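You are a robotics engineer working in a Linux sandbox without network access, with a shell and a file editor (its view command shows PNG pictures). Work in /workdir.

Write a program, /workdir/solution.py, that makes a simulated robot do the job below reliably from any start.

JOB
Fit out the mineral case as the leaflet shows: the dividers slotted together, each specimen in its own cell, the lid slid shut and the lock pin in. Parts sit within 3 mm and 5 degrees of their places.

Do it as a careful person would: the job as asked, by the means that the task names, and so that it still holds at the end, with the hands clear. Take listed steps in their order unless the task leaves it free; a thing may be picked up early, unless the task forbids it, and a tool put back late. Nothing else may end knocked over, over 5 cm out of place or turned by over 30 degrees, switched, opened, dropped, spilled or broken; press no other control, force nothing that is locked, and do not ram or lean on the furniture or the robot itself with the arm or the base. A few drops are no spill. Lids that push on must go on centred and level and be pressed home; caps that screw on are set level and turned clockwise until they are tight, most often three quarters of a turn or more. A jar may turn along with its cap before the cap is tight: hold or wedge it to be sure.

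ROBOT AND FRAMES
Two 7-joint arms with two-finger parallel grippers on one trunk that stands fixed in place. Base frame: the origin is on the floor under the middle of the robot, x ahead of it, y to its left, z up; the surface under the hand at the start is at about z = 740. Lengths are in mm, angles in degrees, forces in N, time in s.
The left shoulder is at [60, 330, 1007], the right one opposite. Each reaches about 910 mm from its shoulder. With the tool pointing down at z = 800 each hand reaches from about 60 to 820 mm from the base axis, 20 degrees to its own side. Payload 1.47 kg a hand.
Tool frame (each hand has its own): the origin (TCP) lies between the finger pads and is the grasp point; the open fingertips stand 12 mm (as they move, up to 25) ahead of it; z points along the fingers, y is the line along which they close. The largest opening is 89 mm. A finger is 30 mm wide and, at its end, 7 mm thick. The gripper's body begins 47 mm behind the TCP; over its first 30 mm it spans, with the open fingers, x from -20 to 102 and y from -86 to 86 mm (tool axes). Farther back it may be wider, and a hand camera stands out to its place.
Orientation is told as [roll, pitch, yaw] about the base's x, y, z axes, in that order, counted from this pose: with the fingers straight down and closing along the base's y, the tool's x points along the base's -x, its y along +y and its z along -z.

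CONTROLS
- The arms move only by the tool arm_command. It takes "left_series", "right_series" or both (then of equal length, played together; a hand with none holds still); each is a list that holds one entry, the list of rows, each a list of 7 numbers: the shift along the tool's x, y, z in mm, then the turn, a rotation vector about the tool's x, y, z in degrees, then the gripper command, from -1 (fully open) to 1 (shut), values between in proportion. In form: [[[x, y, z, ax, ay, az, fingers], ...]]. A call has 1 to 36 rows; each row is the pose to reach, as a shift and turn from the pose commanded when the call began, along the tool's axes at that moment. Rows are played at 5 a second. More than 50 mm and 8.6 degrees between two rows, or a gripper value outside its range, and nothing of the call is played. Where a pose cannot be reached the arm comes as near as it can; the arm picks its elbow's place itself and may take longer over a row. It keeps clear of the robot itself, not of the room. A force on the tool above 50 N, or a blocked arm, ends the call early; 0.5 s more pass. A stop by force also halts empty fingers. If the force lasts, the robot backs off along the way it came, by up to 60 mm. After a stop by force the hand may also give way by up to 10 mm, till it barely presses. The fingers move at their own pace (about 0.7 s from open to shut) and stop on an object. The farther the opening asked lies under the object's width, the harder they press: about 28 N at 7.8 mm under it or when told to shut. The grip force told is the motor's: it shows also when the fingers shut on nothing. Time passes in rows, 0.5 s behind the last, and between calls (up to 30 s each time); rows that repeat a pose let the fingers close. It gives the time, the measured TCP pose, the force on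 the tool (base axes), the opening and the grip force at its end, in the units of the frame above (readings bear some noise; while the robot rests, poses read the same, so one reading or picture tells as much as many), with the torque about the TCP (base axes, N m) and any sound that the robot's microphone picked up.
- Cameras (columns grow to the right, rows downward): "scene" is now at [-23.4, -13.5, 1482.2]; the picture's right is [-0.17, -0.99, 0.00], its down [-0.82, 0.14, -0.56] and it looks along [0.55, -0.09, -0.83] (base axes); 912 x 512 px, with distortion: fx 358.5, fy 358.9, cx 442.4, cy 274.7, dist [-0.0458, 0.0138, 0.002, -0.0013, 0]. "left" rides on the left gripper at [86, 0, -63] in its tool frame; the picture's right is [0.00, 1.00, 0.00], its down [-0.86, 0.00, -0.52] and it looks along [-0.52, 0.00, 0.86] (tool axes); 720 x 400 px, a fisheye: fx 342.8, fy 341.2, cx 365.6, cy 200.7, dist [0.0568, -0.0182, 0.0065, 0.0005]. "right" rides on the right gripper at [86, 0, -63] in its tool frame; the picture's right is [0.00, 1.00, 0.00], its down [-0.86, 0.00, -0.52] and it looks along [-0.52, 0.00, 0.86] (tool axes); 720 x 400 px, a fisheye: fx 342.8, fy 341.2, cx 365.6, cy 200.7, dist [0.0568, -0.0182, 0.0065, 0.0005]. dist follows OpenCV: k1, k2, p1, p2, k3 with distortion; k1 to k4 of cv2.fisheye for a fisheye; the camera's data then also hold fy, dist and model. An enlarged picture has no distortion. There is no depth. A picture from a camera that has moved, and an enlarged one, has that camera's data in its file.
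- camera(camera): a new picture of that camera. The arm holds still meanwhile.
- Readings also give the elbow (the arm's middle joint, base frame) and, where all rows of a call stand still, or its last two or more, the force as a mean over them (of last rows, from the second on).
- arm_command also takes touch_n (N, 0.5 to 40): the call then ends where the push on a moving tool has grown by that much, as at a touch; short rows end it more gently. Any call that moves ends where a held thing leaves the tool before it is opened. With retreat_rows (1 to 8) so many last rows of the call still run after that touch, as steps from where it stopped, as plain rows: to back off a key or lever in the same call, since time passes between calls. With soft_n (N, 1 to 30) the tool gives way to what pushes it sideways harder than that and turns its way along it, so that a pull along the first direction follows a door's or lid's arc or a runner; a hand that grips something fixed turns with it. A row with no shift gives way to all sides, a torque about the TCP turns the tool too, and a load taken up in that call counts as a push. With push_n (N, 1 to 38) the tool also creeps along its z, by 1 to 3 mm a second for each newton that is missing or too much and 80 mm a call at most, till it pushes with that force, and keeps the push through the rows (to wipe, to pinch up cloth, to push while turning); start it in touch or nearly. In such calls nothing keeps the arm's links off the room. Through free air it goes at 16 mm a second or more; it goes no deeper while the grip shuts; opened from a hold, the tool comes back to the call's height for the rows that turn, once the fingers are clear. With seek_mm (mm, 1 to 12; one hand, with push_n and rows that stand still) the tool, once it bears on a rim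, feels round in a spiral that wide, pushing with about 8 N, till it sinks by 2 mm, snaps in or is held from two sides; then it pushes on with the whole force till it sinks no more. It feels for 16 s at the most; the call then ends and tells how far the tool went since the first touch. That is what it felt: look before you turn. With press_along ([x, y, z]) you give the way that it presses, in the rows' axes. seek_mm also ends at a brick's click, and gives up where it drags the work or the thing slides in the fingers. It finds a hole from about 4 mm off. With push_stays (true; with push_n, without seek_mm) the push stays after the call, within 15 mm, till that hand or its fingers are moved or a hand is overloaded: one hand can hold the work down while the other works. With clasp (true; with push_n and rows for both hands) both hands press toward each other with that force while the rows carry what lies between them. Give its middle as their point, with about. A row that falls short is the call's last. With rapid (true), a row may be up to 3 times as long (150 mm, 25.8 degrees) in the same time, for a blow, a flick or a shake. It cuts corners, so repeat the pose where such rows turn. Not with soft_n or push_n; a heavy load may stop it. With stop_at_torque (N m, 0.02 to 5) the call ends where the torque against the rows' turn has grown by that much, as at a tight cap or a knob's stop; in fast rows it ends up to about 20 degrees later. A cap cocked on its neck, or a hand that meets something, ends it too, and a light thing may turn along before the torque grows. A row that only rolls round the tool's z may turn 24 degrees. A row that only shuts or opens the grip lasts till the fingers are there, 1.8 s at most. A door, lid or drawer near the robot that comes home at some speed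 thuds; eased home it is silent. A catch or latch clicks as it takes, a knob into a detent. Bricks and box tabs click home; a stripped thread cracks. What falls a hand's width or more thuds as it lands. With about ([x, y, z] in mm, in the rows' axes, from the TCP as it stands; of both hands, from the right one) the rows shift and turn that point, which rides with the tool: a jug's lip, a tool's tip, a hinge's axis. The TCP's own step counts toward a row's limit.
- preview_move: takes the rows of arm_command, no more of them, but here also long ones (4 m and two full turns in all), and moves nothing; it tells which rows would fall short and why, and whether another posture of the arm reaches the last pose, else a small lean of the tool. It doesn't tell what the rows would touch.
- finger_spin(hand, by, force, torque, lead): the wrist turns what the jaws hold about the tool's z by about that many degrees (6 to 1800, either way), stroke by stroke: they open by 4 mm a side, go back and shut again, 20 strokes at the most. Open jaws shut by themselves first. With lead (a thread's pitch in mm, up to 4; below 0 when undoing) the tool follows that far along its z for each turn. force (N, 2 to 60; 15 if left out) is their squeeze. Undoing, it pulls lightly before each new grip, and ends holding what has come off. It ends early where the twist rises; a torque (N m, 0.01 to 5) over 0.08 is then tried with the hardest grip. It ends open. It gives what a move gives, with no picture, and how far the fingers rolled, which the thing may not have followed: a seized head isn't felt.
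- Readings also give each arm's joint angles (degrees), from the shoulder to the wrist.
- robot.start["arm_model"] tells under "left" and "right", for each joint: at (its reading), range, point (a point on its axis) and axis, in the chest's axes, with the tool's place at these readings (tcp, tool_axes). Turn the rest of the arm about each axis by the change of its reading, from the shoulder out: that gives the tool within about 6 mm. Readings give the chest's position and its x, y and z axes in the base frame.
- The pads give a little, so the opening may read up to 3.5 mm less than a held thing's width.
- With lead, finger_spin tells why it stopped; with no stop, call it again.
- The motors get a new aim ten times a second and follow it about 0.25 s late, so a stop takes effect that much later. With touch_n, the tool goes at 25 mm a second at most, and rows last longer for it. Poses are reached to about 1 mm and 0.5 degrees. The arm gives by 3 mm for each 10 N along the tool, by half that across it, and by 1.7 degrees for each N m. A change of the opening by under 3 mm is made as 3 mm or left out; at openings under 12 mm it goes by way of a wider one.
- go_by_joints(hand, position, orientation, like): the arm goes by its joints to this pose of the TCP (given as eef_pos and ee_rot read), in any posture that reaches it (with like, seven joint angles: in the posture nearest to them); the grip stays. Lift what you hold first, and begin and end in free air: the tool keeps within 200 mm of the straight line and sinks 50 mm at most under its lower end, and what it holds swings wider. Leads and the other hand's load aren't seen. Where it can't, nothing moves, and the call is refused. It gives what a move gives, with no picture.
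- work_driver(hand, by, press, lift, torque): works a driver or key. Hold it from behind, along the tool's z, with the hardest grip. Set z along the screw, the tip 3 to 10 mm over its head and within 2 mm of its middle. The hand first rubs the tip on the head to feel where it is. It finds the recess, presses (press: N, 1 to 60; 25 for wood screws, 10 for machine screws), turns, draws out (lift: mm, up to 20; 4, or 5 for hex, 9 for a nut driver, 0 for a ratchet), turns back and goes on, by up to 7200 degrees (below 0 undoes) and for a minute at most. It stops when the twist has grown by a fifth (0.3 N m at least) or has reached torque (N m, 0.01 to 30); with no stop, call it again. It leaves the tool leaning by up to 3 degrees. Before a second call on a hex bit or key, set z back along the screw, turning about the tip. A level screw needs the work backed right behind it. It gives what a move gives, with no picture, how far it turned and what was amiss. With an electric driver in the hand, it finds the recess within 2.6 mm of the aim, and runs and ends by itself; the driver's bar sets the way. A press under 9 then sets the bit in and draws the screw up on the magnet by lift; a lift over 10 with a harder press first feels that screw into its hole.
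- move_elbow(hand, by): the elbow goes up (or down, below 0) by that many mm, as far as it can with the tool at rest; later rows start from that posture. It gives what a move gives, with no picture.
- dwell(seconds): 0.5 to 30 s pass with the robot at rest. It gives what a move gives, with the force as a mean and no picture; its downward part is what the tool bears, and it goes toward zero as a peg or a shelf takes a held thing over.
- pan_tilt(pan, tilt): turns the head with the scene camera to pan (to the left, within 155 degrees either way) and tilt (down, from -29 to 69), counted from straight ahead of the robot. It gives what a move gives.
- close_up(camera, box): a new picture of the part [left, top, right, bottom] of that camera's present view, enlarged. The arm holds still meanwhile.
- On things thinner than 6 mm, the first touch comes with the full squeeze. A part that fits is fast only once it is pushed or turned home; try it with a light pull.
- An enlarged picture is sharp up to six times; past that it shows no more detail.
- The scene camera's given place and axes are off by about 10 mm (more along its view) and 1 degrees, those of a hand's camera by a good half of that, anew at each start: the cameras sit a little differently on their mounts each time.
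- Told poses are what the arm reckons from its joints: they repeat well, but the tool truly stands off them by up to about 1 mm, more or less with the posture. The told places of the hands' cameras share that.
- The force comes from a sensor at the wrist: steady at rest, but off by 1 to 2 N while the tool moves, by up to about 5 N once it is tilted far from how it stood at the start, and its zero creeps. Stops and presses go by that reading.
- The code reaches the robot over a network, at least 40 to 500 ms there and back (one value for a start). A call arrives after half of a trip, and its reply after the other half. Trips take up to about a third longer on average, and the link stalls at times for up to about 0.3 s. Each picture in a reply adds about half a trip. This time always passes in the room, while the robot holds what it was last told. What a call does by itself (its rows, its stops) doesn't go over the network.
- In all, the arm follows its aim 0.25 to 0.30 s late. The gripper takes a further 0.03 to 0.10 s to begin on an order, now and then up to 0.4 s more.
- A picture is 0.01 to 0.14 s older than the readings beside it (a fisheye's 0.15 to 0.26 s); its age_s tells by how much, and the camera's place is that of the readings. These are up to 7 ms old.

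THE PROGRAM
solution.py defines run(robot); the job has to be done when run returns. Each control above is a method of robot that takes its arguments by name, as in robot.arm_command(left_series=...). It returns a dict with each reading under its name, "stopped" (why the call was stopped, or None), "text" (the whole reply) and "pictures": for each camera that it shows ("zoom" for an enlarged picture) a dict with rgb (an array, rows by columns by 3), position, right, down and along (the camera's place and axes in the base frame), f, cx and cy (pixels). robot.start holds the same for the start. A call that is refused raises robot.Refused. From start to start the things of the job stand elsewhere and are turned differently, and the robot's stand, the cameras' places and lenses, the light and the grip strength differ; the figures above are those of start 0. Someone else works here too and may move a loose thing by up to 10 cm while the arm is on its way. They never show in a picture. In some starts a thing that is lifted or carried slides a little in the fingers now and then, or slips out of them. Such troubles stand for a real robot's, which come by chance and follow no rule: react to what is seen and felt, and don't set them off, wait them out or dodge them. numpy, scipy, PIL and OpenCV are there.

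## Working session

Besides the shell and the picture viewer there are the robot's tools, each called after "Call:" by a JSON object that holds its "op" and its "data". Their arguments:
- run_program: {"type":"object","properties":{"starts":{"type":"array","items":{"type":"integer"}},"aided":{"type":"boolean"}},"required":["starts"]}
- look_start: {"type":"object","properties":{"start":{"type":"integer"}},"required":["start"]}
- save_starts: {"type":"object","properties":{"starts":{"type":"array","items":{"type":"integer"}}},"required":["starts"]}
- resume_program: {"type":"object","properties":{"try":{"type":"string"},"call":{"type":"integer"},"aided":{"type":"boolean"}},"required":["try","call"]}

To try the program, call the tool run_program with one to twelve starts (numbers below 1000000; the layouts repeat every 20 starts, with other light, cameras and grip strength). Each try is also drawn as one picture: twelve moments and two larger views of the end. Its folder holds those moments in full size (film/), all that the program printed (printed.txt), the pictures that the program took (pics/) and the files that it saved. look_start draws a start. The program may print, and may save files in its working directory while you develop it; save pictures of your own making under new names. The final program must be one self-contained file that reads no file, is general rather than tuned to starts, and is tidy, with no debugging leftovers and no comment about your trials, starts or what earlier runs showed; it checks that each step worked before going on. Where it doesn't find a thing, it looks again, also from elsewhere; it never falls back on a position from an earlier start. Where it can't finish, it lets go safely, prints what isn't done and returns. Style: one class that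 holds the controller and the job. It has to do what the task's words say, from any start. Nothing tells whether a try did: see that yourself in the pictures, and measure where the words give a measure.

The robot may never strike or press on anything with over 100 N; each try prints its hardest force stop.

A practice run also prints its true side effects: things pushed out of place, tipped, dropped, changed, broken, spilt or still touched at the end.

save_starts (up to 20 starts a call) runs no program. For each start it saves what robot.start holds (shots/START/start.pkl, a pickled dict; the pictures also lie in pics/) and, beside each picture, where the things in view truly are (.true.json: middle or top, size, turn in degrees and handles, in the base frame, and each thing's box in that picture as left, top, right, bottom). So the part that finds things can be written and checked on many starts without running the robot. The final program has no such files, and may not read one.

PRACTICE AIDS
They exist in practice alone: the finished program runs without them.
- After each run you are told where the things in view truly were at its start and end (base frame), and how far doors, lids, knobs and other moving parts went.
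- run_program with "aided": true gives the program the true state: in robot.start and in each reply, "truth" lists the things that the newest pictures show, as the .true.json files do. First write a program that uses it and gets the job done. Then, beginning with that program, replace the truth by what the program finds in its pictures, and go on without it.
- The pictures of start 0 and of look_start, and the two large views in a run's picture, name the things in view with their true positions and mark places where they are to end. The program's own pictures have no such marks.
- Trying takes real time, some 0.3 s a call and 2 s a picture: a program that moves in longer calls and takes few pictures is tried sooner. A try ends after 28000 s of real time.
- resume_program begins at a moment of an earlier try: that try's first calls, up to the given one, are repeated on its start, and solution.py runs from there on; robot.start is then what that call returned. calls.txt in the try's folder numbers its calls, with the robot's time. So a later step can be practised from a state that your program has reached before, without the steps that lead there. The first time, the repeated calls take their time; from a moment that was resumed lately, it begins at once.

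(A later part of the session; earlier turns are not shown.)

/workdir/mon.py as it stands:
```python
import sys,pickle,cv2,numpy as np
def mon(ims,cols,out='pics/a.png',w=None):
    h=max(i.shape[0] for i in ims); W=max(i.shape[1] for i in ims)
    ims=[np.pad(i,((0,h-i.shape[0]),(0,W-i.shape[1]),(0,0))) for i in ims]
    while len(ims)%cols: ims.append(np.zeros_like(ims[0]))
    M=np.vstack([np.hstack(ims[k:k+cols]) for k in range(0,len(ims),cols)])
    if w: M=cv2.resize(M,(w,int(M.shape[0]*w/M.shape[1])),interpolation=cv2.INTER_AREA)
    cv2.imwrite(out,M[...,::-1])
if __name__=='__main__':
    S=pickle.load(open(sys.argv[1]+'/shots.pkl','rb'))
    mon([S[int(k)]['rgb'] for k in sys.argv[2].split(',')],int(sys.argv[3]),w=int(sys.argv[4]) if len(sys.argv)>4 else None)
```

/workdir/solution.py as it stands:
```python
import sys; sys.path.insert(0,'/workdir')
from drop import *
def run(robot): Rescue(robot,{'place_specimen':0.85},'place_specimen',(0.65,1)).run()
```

View /workdir/pics/a.png

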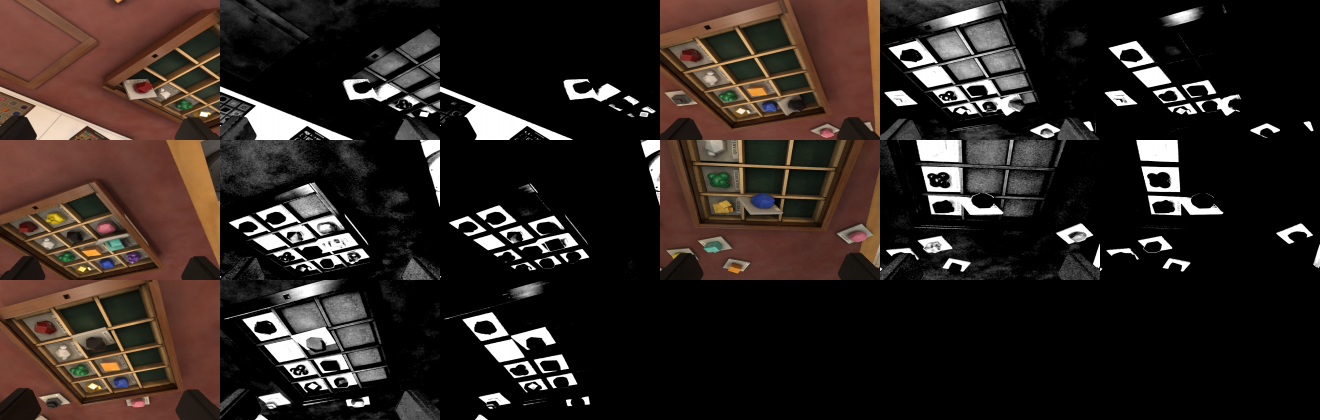

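```bash
cd /workdir; ls; wc -l src/* main.py solution.py; cat build.sh; ls runs | tail -20; awk 'length>120' main.py | wc -l; cat /tmp/unused.py
```

```text
__pycache__
ba.py
build.sh
colours.pkl
dev.py
drop.py
dsets.py
e1.py
e2.py
e3.py
e4.py
e5.py
e6.py
e7.py
e8.py
e9.py
ed.py
ends.py
f2.py
f3.py
fit.py
ik.py
lab.py
lay.py
lg
lq
main.py
main045.py
mon.py
off.py
p1.py
p2.py
p3.py
p4.py
p5.py
pics
r1.py
r10.py
r11.py
r12.py
r13.py
r14.py
r15.py
r2.py
r3.py
r4.py
r5.py
r6.py
r7.py
r8.py
r9.py
refit.pkl
refit0.pkl
roams.pkl
roams2.pkl
runs
s1.py
s2.py
s3.py
s3_0.txt
s3_1.txt
s4.py
s5.py
s6.py
s7.py
s8.py
shots
sides.pkl
sides44.pkl
sm
solution.py
src
sroam0.pkl
sroam1.pkl
start0
state.pkl
survey.pkl
t1.py
t10.py
t11.py
t12.py
t13.py
t14.py
t15.py
t16.py
t17.py
t18.py
t19.py
t2.py
t20.py
t21.py
t22.py
t23.py
t24.py
t25.py
t26.py
t3.py
t4.py
t5.py
t6.py
t7.py
t8.py
t9.py
u1.py
u2.py
u3.py
unfound.pkl
unfound_true.pkl
v.py
w1.py
w10.py
w11.py
w12.py
w13.py
w14.py
w15.py
w2.py
w3.py
w4.py
w5.py
w6.py
w7.py
w8.py
w9.py
xs.py
   176 src/00_head.py
    29 src/10_init.py
    97 src/20_motion.py
   102 src/25_hands.py
   102 src/30_camera.py
   122 src/40_models.py
   235 src/50_fit.py
   342 src/60_table.py
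   193 src/70_case.py
   578 src/80_job.py
  1976 main.py
     3 solution.py
  3955 total
#!/bin/bash
cd /workdir; cat src/[0-9]*.py > main.py; python3 -c "import main"
046_start0
047_start23
048_start106
049_start102
050_start116
051_start109
052_start119
053_start106
054_start109
055_start101
055_start103
055_start104
055_start105
055_start107
055_start108
056_start101
056_start103
056_start104
056_start107
056_start111
0
import ast,re,collections
s=open('/workdir/main.py').read(); t=ast.parse(s)
loads=collections.Counter(n.id for n in ast.walk(t) if isinstance(n,ast.Name) and isinstance(n.ctx,ast.Load))
attrs=collections.Counter(n.attr for n in ast.walk(t) if isinstance(n,ast.Attribute) and isinstance(n.ctx,ast.Load))
for n in t.body:
    if isinstance(n,ast.Assign):
        for x in ast.walk(n.targets[0]):
            if isinstance(x,ast.Name) and not loads[x.id]: print('const',x.id)
    if isinstance(n,ast.FunctionDef) and not loads[n.name]: print('fn',n.name)
    if isinstance(n,(ast.Import,ast.ImportFrom)):
        for a in n.names:
            if not loads[a.asname or a.name]: print('imp',a.name)
for f in ast.walk(t):
    if isinstance(f,ast.FunctionDef):
        if not(loads[f.name] or attrs[f.name]): print('def',f.name)
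        L={n.id for n in ast.walk(f) if isinstance(n,ast.Name) and isinstance(n.ctx,ast.Load)}
        S={n.id for n in ast.walk(f) if isinstance(n,ast.Name) and isinstance(n.ctx,ast.Store)}|{a.arg for a in f.args.args}
        if S-L-{'_','self'}: print(f.name,S-L-{'_','self'})
for n in ast.walk(t):
    if isinstance(n,ast.Attribute) and isinstance(n.ctx,ast.Store) and not attrs[n.attr]: print('attr',n.attr)
    if isinstance(n,ast.Call) and getattr(n.func,'id','')=='SimpleNamespace':
        for k in n.keywords:
            if k.arg and not attrs[k.arg]: print('ns',k.arg)
```

```bash
cd /workdir; python3 /tmp/unused.py; cat solution.py; cp solution.py sol_drop.py; ./build.sh; cp main.py solution.py; cp main.py main057.py; cat sm lq ends.py
```

```text
fn run
def __init__
import sys; sys.path.insert(0,'/workdir')
from drop import *
def run(robot): Rescue(robot,{'place_specimen':0.85},'place_specimen',(0.65,1)).run()
#!/bin/bash
# sm RUN: troubles per start
for d in /workdir/runs/$1*; do echo "## $(basename $d) calls $(grep -c '^#' $d/log.txt) slips $(grep -c 'left the tool' $d/log.txt)"; awk '/=====/{s=$2 $3} /TROUBLE/{print "  " s, NR, $0} /Traceback|Error/{print}' $d/log.txt | cut -c1-150 | head -${2:-8}; done
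#!/bin/bash
W=${W:-175} ./lg $1 "$2" 900 | grep -v "close_up scene\|go_by_joints\|camera scene\|find survey\|SURVEY\|pick_specimen\|track sunk\|left 0.0" | sed -E 's/ STOP (r[0-9]+) dF.*/ \1dF/; s/t[0-9]+\.[0-9]  //' | head -$3
import sys,glob,cv2,numpy as np
from mon import mon
ims=[]
for d in sorted(sum((glob.glob(f'runs/{a}*') for a in sys.argv[1:]),[])):
    fs=sorted([f for f in glob.glob(d+'/pics/*.png') if f.endswith(('_left.png','_right.png'))],key=lambda f:int(f.split('/')[-1].split('_')[0]))
    im=cv2.imread(fs[-1])[...,::-1].copy(); cv2.putText(im,d.split('/')[-1],(10,390),0,0.8,(255,255,0),2); ims.append(im); print(fs[-1])
mon(ims,3,w=2000)
```

Call:
{"op": "run_program", "data": {"starts": [82,83,84,85,86,87]}}

```text
start 82: the program ran to its end; ended at 1151 s after 548 calls; force stops 0; side effects: none; picture: runs/057_start82/film.png
truly, at the start (base frame, mm): mineral case middle [574.0, -147.0, 765.0], turned -8.0 degrees; short divider middle [438.0, -431.0, 757.0], turned -88.0 degrees; short divider middle [468.0, -430.0, 757.0], turned -88.0 degrees; short divider middle [498.0, -429.0, 757.0], turned -88.0 degrees; long divider middle [528.0, -428.0, 757.0], turned -88.0 degrees; long divider middle [558.0, -427.0, 757.0], turned -88.0 degrees; pyrite specimen middle [599.0, 356.0, 755.0], turned 179.0 degrees; malachite specimen middle [592.0, 83.0, 755.0], turned -162.0 degrees; quartz specimen middle [638.0, 5.0, 755.0], turned -91.0 degrees; garnet specimen middle [423.0, 360.0, 753.0], turned 27.0 degrees; lapis specimen middle [611.0, 233.0, 754.0], turned -24.0 degrees; calcite specimen middle [635.0, 162.0, 753.0], turned -89.0 degrees; obsidian specimen middle [739.0, 335.0, 755.0], turned -160.0 degrees;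 sulphur specimen middle [691.0, 69.0, 755.0], turned -179.0 degrees; amethyst specimen middle [494.0, 126.0, 755.0], turned 95.0 degrees; galena specimen middle [509.0, 367.0, 754.0], turned 151.0 degrees
truly, at the end (base frame, mm): mineral case middle [574.0, -145.0, 765.0], turned -8.0 degrees; short divider middle [625.0, -152.0, 757.0], turned 82.0 degrees; short divider middle [517.0, -137.0, 757.0], turned 82.0 degrees; short divider middle [571.0, -145.0, 757.0], turned 82.0 degrees; long divider middle [567.0, -171.0, 757.0], turned -8.0 degrees; long divider middle [575.0, -117.0, 757.0], turned -8.0 degrees; pyrite specimen middle [499.0, -80.0, 762.0], turned -9.0 degrees; malachite specimen middle [552.0, -88.0, 762.0], turned -9.0 degrees; quartz specimen middle [606.0, -95.0, 762.0], turned -8.0 degrees; garnet specimen middle [659.0, -102.0, 760.0], turned -8.0 degrees; lapis specimen middle [491.0, -134.0, 761.0], turned -8.0 degrees; calcite specimen middle [544.0, -141.0, 760.0], turned -8.0 degrees; obsidian specimen middle [599.0, -149.0, 762.0], turned -8.0 degrees; sulphur specimen middle [682.0, -31.0, 755.0], turned -179.0 degrees; amethyst specimen middle [494.0, 126.0, 755.0], turned 95.0 degrees; galena specimen middle [509.0, 367.0, 754.0], turned 151.0 degrees
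place_specimen('sulphur',): the fingers missed it.
place_specimen('sulphur',): the fingers met something on their way down.
place_specimen('sulphur',): the fingers met something on their way down.
place_specimen('sulphur',): the fingers met something on their way down.
place_specimen('sulphur',): the fingers met something on their way down.
place_specimen('sulphur',): the fingers met something on their way down.
place_specimen('sulphur',): the fingers met something on their way down.
place_specimen('sulphur',): the fingers met something on their way down.
place_specimen('sulphur',): the fingers met something on their way down.
place_specimen('sulphur',): the fingers met something on their way down.
place_specimen('sulphur',): the fingers met something on their way down.
place_specimen('sulphur',): the fingers met something on their way down.
Not done: sulphur, amethyst, galena, rhodonite, amazonite, the lid, the pin

start 83: the program ran to its end; ended at 834 s after 458 calls; force stops 0; side effects: none; picture: runs/057_start83/film.png
truly, at the start (base frame, mm): mineral case middle [434.0, -239.0, 765.0], turned -85.0 degrees; short divider middle [286.0, -504.0, 757.0], turned -94.0 degrees; short divider middle [315.0, -506.0, 757.0], turned -94.0 degrees; short divider middle [345.0, -508.0, 757.0], turned -94.0 degrees; long divider middle [375.0, -510.0, 757.0], turned -94.0 degrees; long divider middle [405.0, -512.0, 757.0], turned -94.0 degrees; pyrite specimen middle [467.0, 301.0, 755.0], turned -165.0 degrees; malachite specimen middle [263.0, 127.0, 755.0], turned 16.0 degrees; quartz specimen middle [550.0, 30.0, 755.0], turned -98.0 degrees; garnet specimen middle [586.0, -355.0, 753.0], turned -75.0 degrees; lapis specimen middle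 [270.0, -162.0, 754.0], turned 93.0 degrees; calcite specimen middle [440.0, 2.0, 753.0], turned -67.0 degrees; obsidian specimen middle [357.0, 105.0, 755.0], turned -49.0 degrees; sulphur specimen middle [334.0, -50.0, 755.0], turned -81.0 degrees; amethyst specimen middle [264.0, 43.0, 755.0], turned -28.0 degrees; galena specimen middle [538.0, 211.0, 754.0], turned 28.0 degrees
truly, at the end (base frame, mm): mineral case middle [435.0, -238.0, 765.0], turned -86.0 degrees; short divider middle [439.0, -289.0, 757.0], turned 3.0 degrees; short divider middle [432.0, -181.0, 757.0], turned 4.0 degrees; short divider middle [435.0, -235.0, 757.0], turned 4.0 degrees; long divider middle [462.0, -233.0, 757.0], turned 94.0 degrees; long divider middle [408.0, -237.0, 757.0], turned 94.0 degrees; pyrite specimen middle [484.0, -151.0, 762.0], turned -87.0 degrees; malachite specimen middle [487.0, -204.0, 762.0], turned -87.0 degrees; quartz specimen middle [491.0, -259.0, 762.0], turned -86.0 degrees; garnet specimen middle [495.0, -313.0, 760.0], turned -86.0 degrees; lapis specimen middle [430.0, -155.0, 761.0], turned -87.0 degrees; calcite specimen middle [433.0, -208.0, 760.0], turned -87.0 degrees; obsidian specimen middle [437.0, -262.0, 762.0], turned -86.0 degrees; sulphur specimen middle [440.0, -316.0, 762.0], turned -87.0 degrees; amethyst specimen middle [376.0, -158.0, 762.0], turned -87.0 degrees; galena specimen middle [380.0, -212.0, 761.0], turned -86.0 degrees
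The case is fitted out and locked.

start 84: the program ran to its end; ended at 940 s after 479 calls; force stops 0; side effects: none; picture: runs/057_start84/film.png
truly, at the start (base frame, mm): mineral case middle [403.0, -202.0, 765.0], turned -102.0 degrees; short divider middle [287.0, -451.0, 757.0], turned -101.0 degrees; short divider middle [317.0, -457.0, 757.0], turned -101.0 degrees; short divider middle [346.0, -462.0, 757.0], turned -101.0 degrees; long divider middle [376.0, -468.0, 757.0], turned -101.0 degrees; long divider middle [405.0, -474.0, 757.0], turned -101.0 degrees; pyrite specimen middle [355.0, 186.0, 755.0], turned -115.0 degrees; malachite specimen middle [311.0, 100.0, 755.0], turned -85.0 degrees; quartz specimen middle [321.0, 305.0, 755.0], turned -127.0 degrees; garnet specimen middle [435.0, 132.0, 753.0], turned 81.0 degrees; lapis specimen middle [418.0, -19.0, 754.0], turned -15.0 degrees; calcite specimen middle [516.0, 74.0, 753.0], turned -123.0 degrees; obsidian specimen middle [414.0, 317.0, 755.0], turned 68.0 degrees; sulphur specimen middle [609.0, 11.0, 755.0], turned -180.0 degrees; amethyst specimen middle [532.0, 218.0, 755.0], turned 49.0 degrees; galena specimen middle [634.0, -104.0, 754.0], turned -143.0 degrees
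truly, at the end (base frame, mm): mineral case middle [404.0, -201.0, 765.0], turned -102.0 degrees; short divider middle [393.0, -251.0, 757.0], turned -12.0 degrees; short divider middle [417.0, -145.0, 757.0], turned -12.0 degrees; short divider middle [405.0, -198.0, 757.0], turned -12.0 degrees; long divider middle [379.0, -192.0, 757.0], turned 78.0 degrees; long divider middle [431.0, -204.0, 757.0], turned 78.0 degrees; pyrite specimen middle [475.0, -131.0, 762.0], turned -103.0 degrees; malachite specimen middle [463.0, -183.0, 762.0], turned -103.0 degrees; quartz specimen middle [452.0, -237.0, 762.0], turned -102.0 degrees; garnet specimen middle [441.0, -289.0, 760.0], turned -102.0 degrees; lapis specimen middle [423.0, -119.0, 761.0], turned -103.0 degrees; calcite specimen middle [412.0, -171.0, 760.0], turned -103.0 degrees; obsidian specimen middle [400.0, -224.0, 762.0], turned -102.0 degrees; sulphur specimen middle [388.0, -277.0, 762.0], turned -103.0 degrees; amethyst specimen middle [370.0, -108.0, 762.0], turned -103.0 degrees; galena specimen middle [359.0, -159.0, 761.0], turned -103.0 degrees
place_specimen('sulphur',): the fingers missed it.
The case is fitted out and locked.

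start 85: the program ran to its end; ended at 1005 s after 546 calls; force stops 0; side effects: none; picture: runs/057_start85/film.png
truly, at the start (base frame, mm): mineral case middle [495.0, -158.0, 765.0], turned -90.0 degrees; short divider middle [340.0, -445.0, 757.0], turned -90.0 degrees; short divider middle [370.0, -445.0, 757.0], turned -90.0 degrees; short divider middle [400.0, -445.0, 757.0], turned -90.0 degrees; long divider middle [430.0, -445.0, 757.0], turned -90.0 degrees; long divider middle [460.0, -445.0, 757.0], turned -90.0 degrees; pyrite specimen middle [460.0, 305.0, 755.0], turned -23.0 degrees; malachite specimen middle [637.0, 327.0, 755.0], turned 160.0 degrees; quartz specimen middle [585.0, 217.0, 755.0], turned -55.0 degrees; garnet specimen middle [339.0, -52.0, 753.0], turned -101.0 degrees; lapis specimen middle [504.0, 65.0, 754.0], turned -87.0 degrees; calcite specimen middle [582.0, 128.0, 753.0], turned -125.0 degrees; obsidian specimen middle [363.0, 296.0, 755.0], turned 169.0 degrees; sulphur specimen middle [343.0, 95.0, 755.0], turned -174.0 degrees; amethyst specimen middle [470.0, 224.0, 755.0], turned -56.0 degrees; galena specimen middle [632.0, -140.0, 754.0], turned 172.0 degrees
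truly, at the end (base frame, mm): mineral case middle [499.0, 23.0, 765.0], turned -113.0 degrees; short divider middle [479.0, -23.0, 757.0], turned -23.0 degrees; short divider middle [500.0, 26.0, 757.0], turned -23.0 degrees; short divider middle [521.0, 76.0, 757.0], turned -23.0 degrees; long divider middle [475.0, 37.0, 757.0], turned 67.0 degrees; long divider middle [525.0, 16.0, 757.0], turned 67.0 degrees; pyrite specimen middle [581.0, 79.0, 762.0], turned -113.0 degrees; malachite specimen middle [560.0, 29.0, 762.0], turned -113.0 degrees; quartz specimen middle [539.0, -21.0, 762.0], turned -113.0 degrees; garnet specimen middle [517.0, -70.0, 760.0], turned -113.0 degrees; lapis specimen middle [532.0, 101.0, 761.0], turned -113.0 degrees; calcite specimen middle [511.0, 51.0, 760.0], turned -114.0 degrees; obsidian specimen middle [490.0, 1.0, 762.0], turned -113.0 degrees; sulphur specimen middle [468.0, -50.0, 762.0], turned -113.0 degrees; amethyst specimen middle [483.0, 122.0, 762.0], turned -113.0 degrees; galena specimen middle [460.0, 72.0, 761.0], turned -114.0 degrees
lock_lid(): the fingers met something on their way down.
The case is fitted out and locked.

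start 86: the program ran to its end; ended at 1077 s after 572 calls; force stops 0; side effects: none; picture: runs/057_start86/film.png
truly, at the start (base frame, mm): mineral case middle [503.0, -223.0, 765.0], turned -90.0 degrees; short divider middle [314.0, -504.0, 757.0], turned -85.0 degrees; short divider middle [344.0, -501.0, 757.0], turned -85.0 degrees; short divider middle [374.0, -498.0, 757.0], turned -85.0 degrees; long divider middle [403.0, -496.0, 757.0], turned -85.0 degrees; long divider middle [433.0, -493.0, 757.0], turned -85.0 degrees; pyrite specimen middle [501.0, 235.0, 755.0], turned -89.0 degrees; malachite specimen middle [377.0, 268.0, 755.0], turned -37.0 degrees; quartz specimen middle [451.0, 122.0, 755.0], turned -41.0 degrees; garnet specimen middle [435.0, -14.0, 753.0], turned -14.0 degrees; lapis specimen middle [336.0, -199.0, 754.0], turned -166.0 degrees; calcite specimen middle [519.0, 13.0, 753.0], turned -86.0 degrees; obsidian specimen middle [353.0, 109.0, 755.0], turned 149.0 degrees; sulphur specimen middle [347.0, -127.0, 755.0], turned 179.0 degrees; amethyst specimen middle [616.0, -38.0, 755.0], turned -28.0 degrees; galena specimen middle [588.0, 164.0, 754.0], turned -114.0 degrees
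truly, at the end (base frame, mm): mineral case middle [505.0, -222.0, 765.0], turned -91.0 degrees; short divider middle [504.0, -272.0, 757.0], turned 179.0 degrees; short divider middle [506.0, -164.0, 757.0], turned -1.0 degrees; short divider middle [505.0, -218.0, 757.0], turned -1.0 degrees; long divider middle [478.0, -218.0, 757.0], turned 89.0 degrees; long divider middle [533.0, -219.0, 757.0], turned 89.0 degrees; pyrite specimen middle [561.0, -139.0, 762.0], turned -92.0 degrees; malachite specimen middle [560.0, -192.0, 762.0], turned -91.0 degrees; quartz specimen middle [559.0, -247.0, 762.0], turned -91.0 degrees; garnet specimen middle [558.0, -301.0, 760.0], turned -91.0 degrees; lapis specimen middle [507.0, -137.0, 761.0], turned -91.0 degrees; calcite specimen middle [506.0, -192.0, 760.0], turned -91.0 degrees; obsidian specimen middle [505.0, -245.0, 762.0], turned -91.0 degrees; sulphur specimen middle [503.0, -299.0, 762.0], turned -92.0 degrees; amethyst specimen middle [454.0, -136.0, 762.0], turned -91.0 degrees; galena specimen middle [452.0, -191.0, 761.0], turned -91.0 degrees
seat_divider(4,): it was lost on the way.
place_specimen('pyrite',): the fingers missed it.
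place_specimen('sulphur',): it was lost on the way.
The case is fitted out and locked.

start 87: the program ran to its end; ended at 964 s after 511 calls; force stops 0; side effects: none; picture: runs/057_start87/film.png
truly, at the start (base frame, mm): mineral case middle [545.0, -262.0, 765.0], turned -27.0 degrees; short divider middle [395.0, -527.0, 757.0], turned -94.0 degrees; short divider middle [425.0, -529.0, 757.0], turned -94.0 degrees; short divider middle [455.0, -531.0, 757.0], turned -94.0 degrees; long divider middle [484.0, -533.0, 757.0], turned -94.0 degrees; long divider middle [514.0, -536.0, 757.0], turned -94.0 degrees; pyrite specimen middle [616.0, 162.0, 755.0], turned -6.0 degrees; malachite specimen middle [436.0, 286.0, 755.0], turned 89.0 degrees; quartz specimen middle [601.0, 86.0, 755.0], turned 129.0 degrees; garnet specimen middle [520.0, 278.0, 753.0], turned 59.0 degrees; lapis specimen middle [493.0, 22.0, 754.0], turned -28.0 degrees; calcite specimen middle [638.0, 3.0, 753.0], turned -68.0 degrees; obsidian specimen middle [375.0, 187.0, 755.0], turned 24.0 degrees; sulphur specimen middle [332.0, -205.0, 755.0], turned -8.0 degrees; amethyst specimen middle [469.0, 137.0, 755.0], turned 83.0 degrees; galena specimen middle [424.0, -56.0, 754.0], turned -103.0 degrees
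truly, at the end (base frame, mm): mineral case middle [489.0, -218.0, 765.0], turned -62.0 degrees; short divider middle [513.0, -263.0, 757.0], turned 28.0 degrees; short divider middle [487.0, -215.0, 757.0], turned 27.0 degrees; short divider middle [462.0, -168.0, 757.0], turned 28.0 degrees; long divider middle [511.0, -202.0, 757.0], turned -62.0 degrees; long divider middle [463.0, -228.0, 757.0], turned -62.0 degrees; pyrite specimen middle [497.0, -118.0, 762.0], turned -62.0 degrees; malachite specimen middle [523.0, -167.0, 762.0], turned -62.0 degrees; quartz specimen middle [548.0, -216.0, 762.0], turned -62.0 degrees; garnet specimen middle [574.0, -262.0, 760.0], turned -62.0 degrees; lapis specimen middle [450.0, -143.0, 761.0], turned -62.0 degrees; calcite specimen middle [475.0, -192.0, 760.0], turned -63.0 degrees; obsidian specimen middle [500.0, -239.0, 762.0], turned -62.0 degrees; sulphur specimen middle [527.0, -287.0, 762.0], turned -63.0 degrees; amethyst specimen middle [402.0, -169.0, 762.0], turned -62.0 degrees; galena specimen middle [427.0, -217.0, 761.0], turned -63.0 degrees
The case is fitted out and locked.
```

```bash
cd /workdir; ls runs/057_start82 runs/057_start82/pics | tail -60 | tr '\n' ' '; tail -150 runs/057_start82/calls.txt | cut -c1-200 | head -70
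```

```text
522_scene.json 522_scene.png 523_scene.json 523_scene.png 527_zoom.json 527_zoom.png 535_zoom.json 535_zoom.png 536_zoom.json 536_zoom.png 537_zoom.json 537_zoom.png 538_zoom.json 538_zoom.png 539_zoom.json 539_zoom.png 540_zoom.json 540_zoom.png 541_scene.json 541_scene.png 542_scene.json 542_scene.png 546_zoom.json 546_zoom.png 554_zoom.json 554_zoom.png 555_zoom.json 555_zoom.png 556_zoom.json 556_zoom.png 557_zoom.json 557_zoom.png 558_zoom.json 558_zoom.png 559_zoom.json 559_zoom.png 560_scene.json 560_scene.png 561_scene.json 561_scene.png 565_zoom.json 565_zoom.png 573_zoom.json 573_zoom.png 574_zoom.json 574_zoom.png 575_zoom.json 575_zoom.png 576_zoom.json 576_zoom.png 577_zoom.json 577_zoom.png 578_zoom.json 578_zoom.png 579_scene.json 579_scene.png 580_scene.json 580_scene.png 584_zoom.json 584_zoom.png 399 874.3 s close_up
400 874.9 s close_up
401 875.5 s close_up
402 876.1 s close_up
403 880.5 s camera
404 883.7 s camera
405 886.5 s go_by_joints
406 889.7 s arm_command
407 891.1 s dwell
408 891.5 s close_up
409 895.2 s arm_command
410 897.2 s arm_command
411 899.1 s arm_command
412 900.6 s arm_command
413 902.5 s arm_command
414 905.6 s arm_command
415 908.2 s go_by_joints
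416 908.6 s close_up
417 909.2 s close_up
418 910.0 s close_up
419 910.6 s close_up
420 911.2 s close_up
421 911.8 s close_up
422 916.6 s camera
423 919.5 s camera
424 922.3 s go_by_joints
425 925.6 s arm_command
426 926.9 s dwell
427 927.3 s close_up
428 930.9 s arm_command
429 932.2 s arm_command
430 934.1 s arm_command
431 935.6 s arm_command
432 937.6 s arm_command
433 941.3 s arm_command
434 943.2 s go_by_joints
435 943.7 s close_up
436 944.2 s close_up
437 944.9 s close_up
438 945.5 s close_up
439 946.1 s close_up
440 946.7 s close_up
441 950.9 s camera
442 954.3 s camera
443 957.1 s go_by_joints
444 960.3 s arm_command
445 961.7 s dwell
446 962.1 s close_up
447 965.6 s arm_command
448 967.6 s arm_command
449 969.4 s arm_command
450 971.0 s arm_command
451 972.9 s arm_command
452 976.6 s arm_command
453 978.5 s go_by_joints
454 978.9 s close_up
455 979.5 s close_up
456 980.1 s close_up
457 980.6 s close_up
458 981.3 s close_up
459 981.9 s close_up
460 986.7 s camera
461 989.7 s camera
462 992.5 s go_by_joints
463 995.7 s arm_command
464 997.1 s dwell
465 997.5 s close_up
466 1001.1 s arm_command
467 1002.2 s arm_command
468 1004.1 s arm_command
```

```bash
cd /workdir; cat src/00_head.py src/10_init.py src/20_motion.py
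```

```text
"""Fits out the mineral case: dividers, twelve specimens, sliding lid and lock pin.

Every part is found by fitting a model of its edges to the pictures. The hand cameras are
calibrated on the case, each part is looked at just before it is gripped and again in the
fingers, and each step is checked by touch or sight before the next one begins.

Poses are 4 x 4 matrices in mm, angles are in degrees. A part's frame has its origin on its
underside. The case's x points to the low wall that the lid enters over, its y to the back.
"""
from itertools import product
from types import SimpleNamespace

import cv2
import numpy as np
from numpy.linalg import inv, norm
from scipy import fft, ndimage
from scipy.optimize import linear_sum_assignment
from scipy.sparse import csgraph, csr_matrix
from scipy.spatial.transform import Rotation


def rot(axis, angle):
    matrix = np.eye(4)
    matrix[:3, :3] = Rotation.from_euler(axis, angle, degrees=True).as_matrix()
    return matrix


def shift(x, y, z):
    matrix = np.eye(4)
    matrix[:3, 3] = x, y, z
    return matrix


def nudge(step):
    """The pose for a shift and a rotation vector."""
    matrix = shift(*step[:3])
    matrix[:3, :3] = Rotation.from_rotvec(step[3:6], degrees=True).as_matrix()
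    return matrix


def step_of(pose):
    return np.r_[pose[:3, 3], Rotation.from_matrix(pose[:3, :3]).as_rotvec(degrees=True)]


def apply(pose, points):
    return np.asarray(points, float) @ pose[:3, :3].T + pose[:3, 3]


def wrap(angle):
    return (angle + 180.0) % 360.0 - 180.0


def swing_of(pose):
    """The rotation vector that leans the pose's z from the vertical to where it points."""
    axis = np.cross((0.0, 0.0, np.copysign(1.0, pose[2, 2])), pose[:3, 2])
    return axis * tilt_of(pose) / max(norm(axis), 1e-9)


def yaw_of(pose):
    """The turn about the vertical that is left when the lean is taken out."""
    upright = nudge(np.r_[0, 0, 0, -swing_of(pose)]) @ pose
    return np.degrees(np.arctan2(-upright[0, 1], upright[1, 1]))


def tilt_of(pose):
    return np.degrees(np.arccos(np.clip(abs(pose[2, 2]), 0.0, 1.0)))


def flat(x, y, z, yaw):
    return shift(x, y, z) @ rot("z", yaw)


def tool_at(x, y, z, yaw, lean=0.0):
    """The tool pointing down; a positive lean raises the camera's side."""
    return flat(x, y, z, yaw) @ rot("y", 180.0 + lean)


def grips(x, y, z, turns, leans=(0,)):
    """Tool poses in a part's frame with this point of it 4 mm inside the pads' ends.
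    A leaning finger takes it near its lower corner, which so stays off the ground."""
    return [tool_at(x, y, z, turn, lean) @ shift(np.clip(lean / 4.0, -7.5, 7.5), 0, -21)
            for lean in leans for turn in turns]


def corners(x, y, z=0.0):
    return np.array([(a, b, z) for a in x for b in y], float)


TABLE = 740.0
CRUISE = TABLE + 105.0
MAP_X, MAP_Y = np.arange(120.0, 1000.0, 5.0), np.arange(-900.0, 700.0, 5.0)
CARD_SLOPE = 0.5

SHOULDER = {"right": np.array([60.0, -330.0, 1007.0]), "left": np.array([60.0, 330.0, 1007.0])}
HOME = {hand: (tool_at(400, at[1], 1000, 180), (0, -27, 0, 137, 0, 70, 0)) for hand, at in SHOULDER.items()}
PARKED = {"left": (tool_at(200, 640, 1050, 240), (-66, -27, 0, 129, 0, 78, -6)),
          "right": (tool_at(250, -560, 1050, 180), (0, -46, -34, 133, -24, 87, -24))}
WRIST_BACK, WRIST_SIDE, STRETCH, ROLL_LIMIT = 247.0, 76.0, (130.0, 634.0), 160.0
HAND = np.vstack([corners((-15, 15), (-30, 30), 25), corners((-30, 30), (-75, 75), -47),
                  corners((105,), (-30, 30), -47), corners((-50, 50), (-50, 50), -150)])
CAMERA_MOUNT = shift(86.0, 0.0, -63.0) @ rot("xyz", [-31.1, 0.0, 90.0])
FULL_GAP = 88.8
FINGERTIP = ([0.0, 6.5, 22.0, 44.0, 66.0, 89.0], [24.1, 24.8, 25.2, 23.6, 19.7, 13.0])

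FLOOR, LEDGE, RIM = 7.0, 41.0, 51.0
CASE_OUTLINE = corners((-122.5, 122.5), (-92, 92))
PITCH, GRID_X = 54.0, -3.5
HOLE_X, HANDLE_TOP, LID_NOSE = 114.5, 18.0, -117.0
PIN_HEAD, PIN_SHAFT = 14.8, 27.5
PIN_SEAT = shift(HOLE_X, 0.0, LEDGE + HANDLE_TOP) @ rot("y", 90.0)
# The way of the lid's nose into the grooves: x, y, height, dip and skew. One corner goes in first
# and is laid against its wall, which leaves the other one room to follow.
LID_ENTRY = ((135, -5, 5, 1.5, 5), (122.5, -5, 5, 1.5, 5), (122.5, 2.5, 5, 1.5, 5), (111, 1.5, 5, 1.5, 0),
             (111, 0.5, -3, 1.5, 0), (97, 0, -2, 1.2, 0), (80, 0, -1, 0.8, 0), (50, 0, 0, 0.4, 0),
             (20, 0, 0.4, 0.1, 0), (-40, 0, 0.6, 0, 0), (-100, 0, 0.6, 0, 0))
DIVIDER_LENGTH = {"long": 218.0, "short": 164.0}
DIVIDER_HEIGHT, BASE_TOP = 20.0, 6.0
DIVIDER_SEATS = [("long", flat(GRID_X, y * PITCH, FLOOR, 0.0)) for y in (0.5, -0.5)] + [
    ("short", flat(GRID_X + x * PITCH, 0.0, FLOOR, 90.0)) for x in (-1, 0, 1)]
NOTCHES = {"long": (-PITCH, 0.0, PITCH), "short": (-PITCH / 2.0, PITCH / 2.0)}
RAILS = [(x - 8, x + 8, -45, 45, -7, 7) for x in (-60, 60)]
WALL_TOPS = {"long": flat(-10.0, 87.5, RIM, 0.0), "short": flat(-118.0, 0.0, RIM, 90.0)}
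KEY = [["pyrite", "malachite", "quartz", "garnet"],
       ["lapis", "calcite", "obsidian", "sulphur"],
       ["amethyst", "galena", "rhodonite", "amazonite"]]
CELLS = {name: shift(GRID_X + (column - 1.5) * PITCH, (1 - row) * PITCH, FLOOR)
         for row, names in enumerate(KEY) for column, name in enumerate(names)}

# Each mineral's red, green and blue, as logarithms of their ratios to those of its white base.
COLOURS = {"pyrite": (-0.26, -0.48, -1.21), "malachite": (-1.33, -0.45, -0.83), "quartz": (0.13, 0.15, 0.22),
           "garnet": (-0.56, -1.55, -1.5), "lapis": (-0.85, -0.59, 0.06), "calcite": (0.24, -0.03, -0.75),
           "obsidian": (-1.4, -1.4, -1.4), "sulphur": (0.05, -0.03, -1.36), "amethyst": (-0.51, -0.86, -0.2),
           "galena": (-0.9, -0.9, -0.85), "rhodonite": (0.17, -0.25, -0.07), "amazonite": (-0.48, 0.07, 0.08)}

# The minerals' widths from front to back; they are about 28 from side to side and 31 aslant.
MINERAL_WIDTHS = {**dict.fromkeys(CELLS, 26.0), **dict.fromkeys(("garnet", "calcite", "galena", "amazonite"), 23.5),
                  "quartz": 21.0, "rhodonite": 28.5}

# The labels' capitals are 30 units wide, but for these.
LETTER_WIDTHS = {"I": 16, "M": 39, "P": 25, "S": 23, **dict.fromkeys("GHOQ", 32), **dict.fromkeys("ELT", 28)}

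# Grips, the better ones first. A specimen goes into its cell with the fingers closing from front to back.
SQUARE_GRIPS = grips(0, 2, 16, (0, 180))
SPECIMEN_GRIPS = (grips(0, 2, 16, (0, 180), (0, 10, 20, -15, 30)) + grips(0, 2, 16, (90, 270), (0, 10, 20, -15, 30))
                  + grips(0, 2, 16, range(0, 360, 30), (30, 40)))
# Margins round the fingers, and how much doubt it adds to a grip if something lies within them.
CRAMPED = ((-2.5, 22.0), (-1.2, 9.0), (0.2, 2.5), (1.5, 1.0))
DIVIDER_GRIP = {kind: grips(75.0 - length / 2.0, 0, 10, (0,))[0] for kind, length in DIVIDER_LENGTH.items()}
LID_GRIPS = grips(HOLE_X, 0, 10, (-90, 90)) + grips(HOLE_X, 0, 12, (-90, 90), (10, 20, -10))
WALL_GRIPS = grips(-118, 0, RIM - 6, (90, 270)) + [grip for y in (-87.5, 87.5)
                                                   for grip in grips(0, y, RIM - 6, (0, 180))]
PIN_GRIPS = grips(-7, 0, -1, (180, 0))
# For a pin that lies close to something: aslant, by its ends, and with the pads' edges.
CRAMPED_PIN_GRIPS = [grip @ shift(side, 0, 0) for turn in (0, 15, -15, 90, 30, -30, 75, -75, 45, -45, 60, -60)
                     for grip in grips(13.4 * abs(np.sin(np.radians(turn))) - 7.0, 0, -1, (turn + 180, turn))
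                     for side in (0, 10, -10)]
LEANING_PIN_GRIP = tool_at(-7, 0, 0, 180, 50) @ shift(9, 0, -17)

# The left tool as it takes the end of a divider that lies level in the air along the base's y.
HANDOVER = shift(430.0, 50.0, 930.0) @ rot("x", 90.0)
BEFORE_HANDOVER = (HANDOVER @ shift(0, 0, -200), (-26, 20, 0, 132, 67, 102, -65))

# Ways to turn a colour into one value in which a part is brighter than what lies round it.
SHADES = {"wood on red": lambda tone: tone[..., 1], "wood on green": lambda tone: tone[..., 0] - tone[..., 1],
          "brass": lambda tone: 2.0 * (tone[..., 1] - tone[..., 2]),
          "white": lambda tone: 2.5 * tone.min(-1) - 1.5 * tone.max(-1)}

# How far a fit may move a pose: shifts along and turns about the part's own axes.
ON_TABLE = (10.0, 10.0, 0.0, 0.0, 0.0, 10.0)
NEARLY_LEVEL = (10.0, 10.0, 10.0, 1.0, 1.0, 10.0)
FLAT_ON_TABLE = (10.0, 10.0, 1.5, 0.0, 0.0, 10.0)


class MineralCaseJob:
    """The controller of both arms and the job that it does with them."""

    def __init__(self, robot):
        self.robot = robot
        self.reading = robot.start
        self.aim = {hand: self.told_pose(hand) for hand in SHOULDER}
        self.grip = {hand: self.gap(hand) for hand in SHOULDER}
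        self.lens = dict(robot.start["pictures"])
        self.correction = {camera: np.zeros(7) for camera in ("scene", "left", "right")}
        self.models = {"lid": self.lid_model(True), "lid in grooves": self.lid_model(False), "pin": self.pin_model(),
                       "pin on its head": self.collar_model(),
                       "base": self.specimen_model(False), "specimen": self.specimen_model(True),
                       "long": self.divider_model("long"), "short": self.divider_model("short")}
        self.words = {name: self.word_shape(self.printed(name)) for name in CELLS}
        self.active = None
        self.load = None
        self.occupied = self.to_cards = None
        self.case = None
        self.loose = {}
        self.sought, self.slips = None, {}
        self.rack, self.bumps, self.tried = [], [], []
        self.random = np.random.default_rng(0)
        self.seated = 0
        self.filled = []
        self.lid_on = self.pin_in = False

    @staticmethod
    def require(condition, complaint):
        if not condition:
            raise RuntimeError(complaint)

    # ---------------------------------------------------------------- motion

    def told_pose(self, hand):
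        return (shift(*self.reading[f"{hand}_eef_pos"]) @ rot("xyz", self.reading[f"{hand}_ee_rot"])
                @ rot("y", 180.0))

    def gap(self, hand):
        return self.reading[f"{hand}_finger_gap"]

    def force(self, hand):
        return np.array(self.reading.get(f"{hand}_mean force", self.reading[f"{hand}_force"]))

    @staticmethod
    def fingertip(gap):
        """How far the fingertips stand ahead of the TCP at this opening."""
        return float(np.interp(gap, *FINGERTIP))

    def play(self, hand, poses, gap=None, **options):
        """Sends the poses as rows. Tells whether all of them were reached."""
        if gap is not None:
            self.grip[hand] = gap
        fingers = float(np.clip(1.0 - 2.0 * self.grip[hand] / FULL_GAP, -1.0, 1.0))
        for first in range(0, len(poses), 36):
            batch = poses[first:first + 36]
            origin = inv(self.aim[hand])
            rows = [[*map(float, step_of(origin @ pose)), fingers] for pose in batch]
            self.reading = self.robot.arm_command(**{f"{hand}_series": [rows]}, **options)
            miss = step_of(inv(batch[-1]) @ self.told_pose(hand))
            short = bool(self.reading["stopped"]) or "out of reach" in self.reading["text"]
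            adrift = norm(miss[:3]) > 8.0 or norm(miss[3:]) > 4.0
            self.aim[hand] = self.told_pose(hand) if short or adrift or "push_n" in options else batch[-1]
            if short or (adrift and "push_n" not in options):
                return False
        return True

    @staticmethod
    def between(start, end, stride, turn=7.0):
        """Evenly spaced poses on the straight way from one pose to another."""
        way = step_of(inv(start) @ end)
        count = int(np.ceil(max(norm(way[:3]) / stride, norm(way[3:]) / turn, 1.0)))
        return [start @ nudge(way * k / count) for k in range(1, count + 1)]

    def move(self, hand, *goals, stride=30.0, turn=7.0, gap=None, **options):
        """Goes through the goals on straight lines."""
        poses = [self.aim[hand]]
        for goal in goals:
            poses += self.between(poses[-1], goal, stride, turn)
        return self.play(hand, poses[1:], gap, **options)

    def set_gap(self, hand, gap):
        self.play(hand, [self.aim[hand]] * 3, gap)
        return self.gap(hand)

    def rest(self, seconds=0.5):
        self.reading = self.robot.dwell(seconds=seconds)

    @staticmethod
    def bearing(hand, pose):
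        offset = pose[:2, 3] - SHOULDER[hand][:2]
        return np.degrees(np.arctan2(offset[1], offset[0]))

    def roll(self, hand, pose):
        """The last joint's angle with the elbow up; it cannot pass through 180."""
        return wrap(180.0 - yaw_of(pose) + self.bearing(hand, pose))

    def sweep(self, hand, start, end, stride):
        """Like between, but the tool leans and turns separately, the way round that the last joint allows."""
        turn = (self.bearing(hand, end) - self.roll(hand, end)
                - self.bearing(hand, start) + self.roll(hand, start))
        way, lean = end[:3, 3] - start[:3, 3], swing_of(end) - swing_of(start)
        count = int(np.ceil(max(norm(way) / stride, (abs(turn) + norm(lean)) / 8.0, 1.0)))
        return [nudge(np.r_[start[:3, 3] + way * part, swing_of(start) + lean * part])
                @ tool_at(0, 0, 0, yaw_of(start) + turn * part) for part in np.arange(1, count + 1) / count]

    def go_by_joints(self, hand, pose, like):
        angles = Rotation.from_matrix((pose @ rot("y", 180.0))[:3, :3]).as_euler("xyz", degrees=True)
        self.reading = self.robot.go_by_joints(hand=hand, position=pose[:3, 3].tolist(),
                                               orientation=angles.tolist(), like=list(like))
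        self.aim[hand] = self.told_pose(hand)

    def travel(self, hand, goal, height, gap=None, stride=45.0):
        """Goes up to that height of the TCP if it is lower, across, and down to the goal."""
        start = self.aim[hand]
        up, over = (shift(0, 0, max(0.0, height - pose[2, 3])) @ pose for pose in (start, goal))
        poses = self.between(start, up, 25.0) if up[2, 3] > start[2, 3] + 1.0 else []
        poses += self.sweep(hand, up, over, stride)
        if over[2, 3] > goal[2, 3] + 1.0:
            poses += self.between(over, goal, 25.0)
        if self.play(hand, poses, gap):
            return True
        return not self.reading["stopped"] and norm((goal - self.aim[hand])[:3, 3]) < 25.0 and self.move(hand, goal)

    def feel(self, hand, goal, force, stride=2.5):
        """Goes slowly toward the goal till it touches. Returns how far from it the tool stands."""
        self.move(hand, goal, stride=stride, touch_n=force)
        return norm(goal[:3, 3] - self.aim[hand][:3, 3])
```

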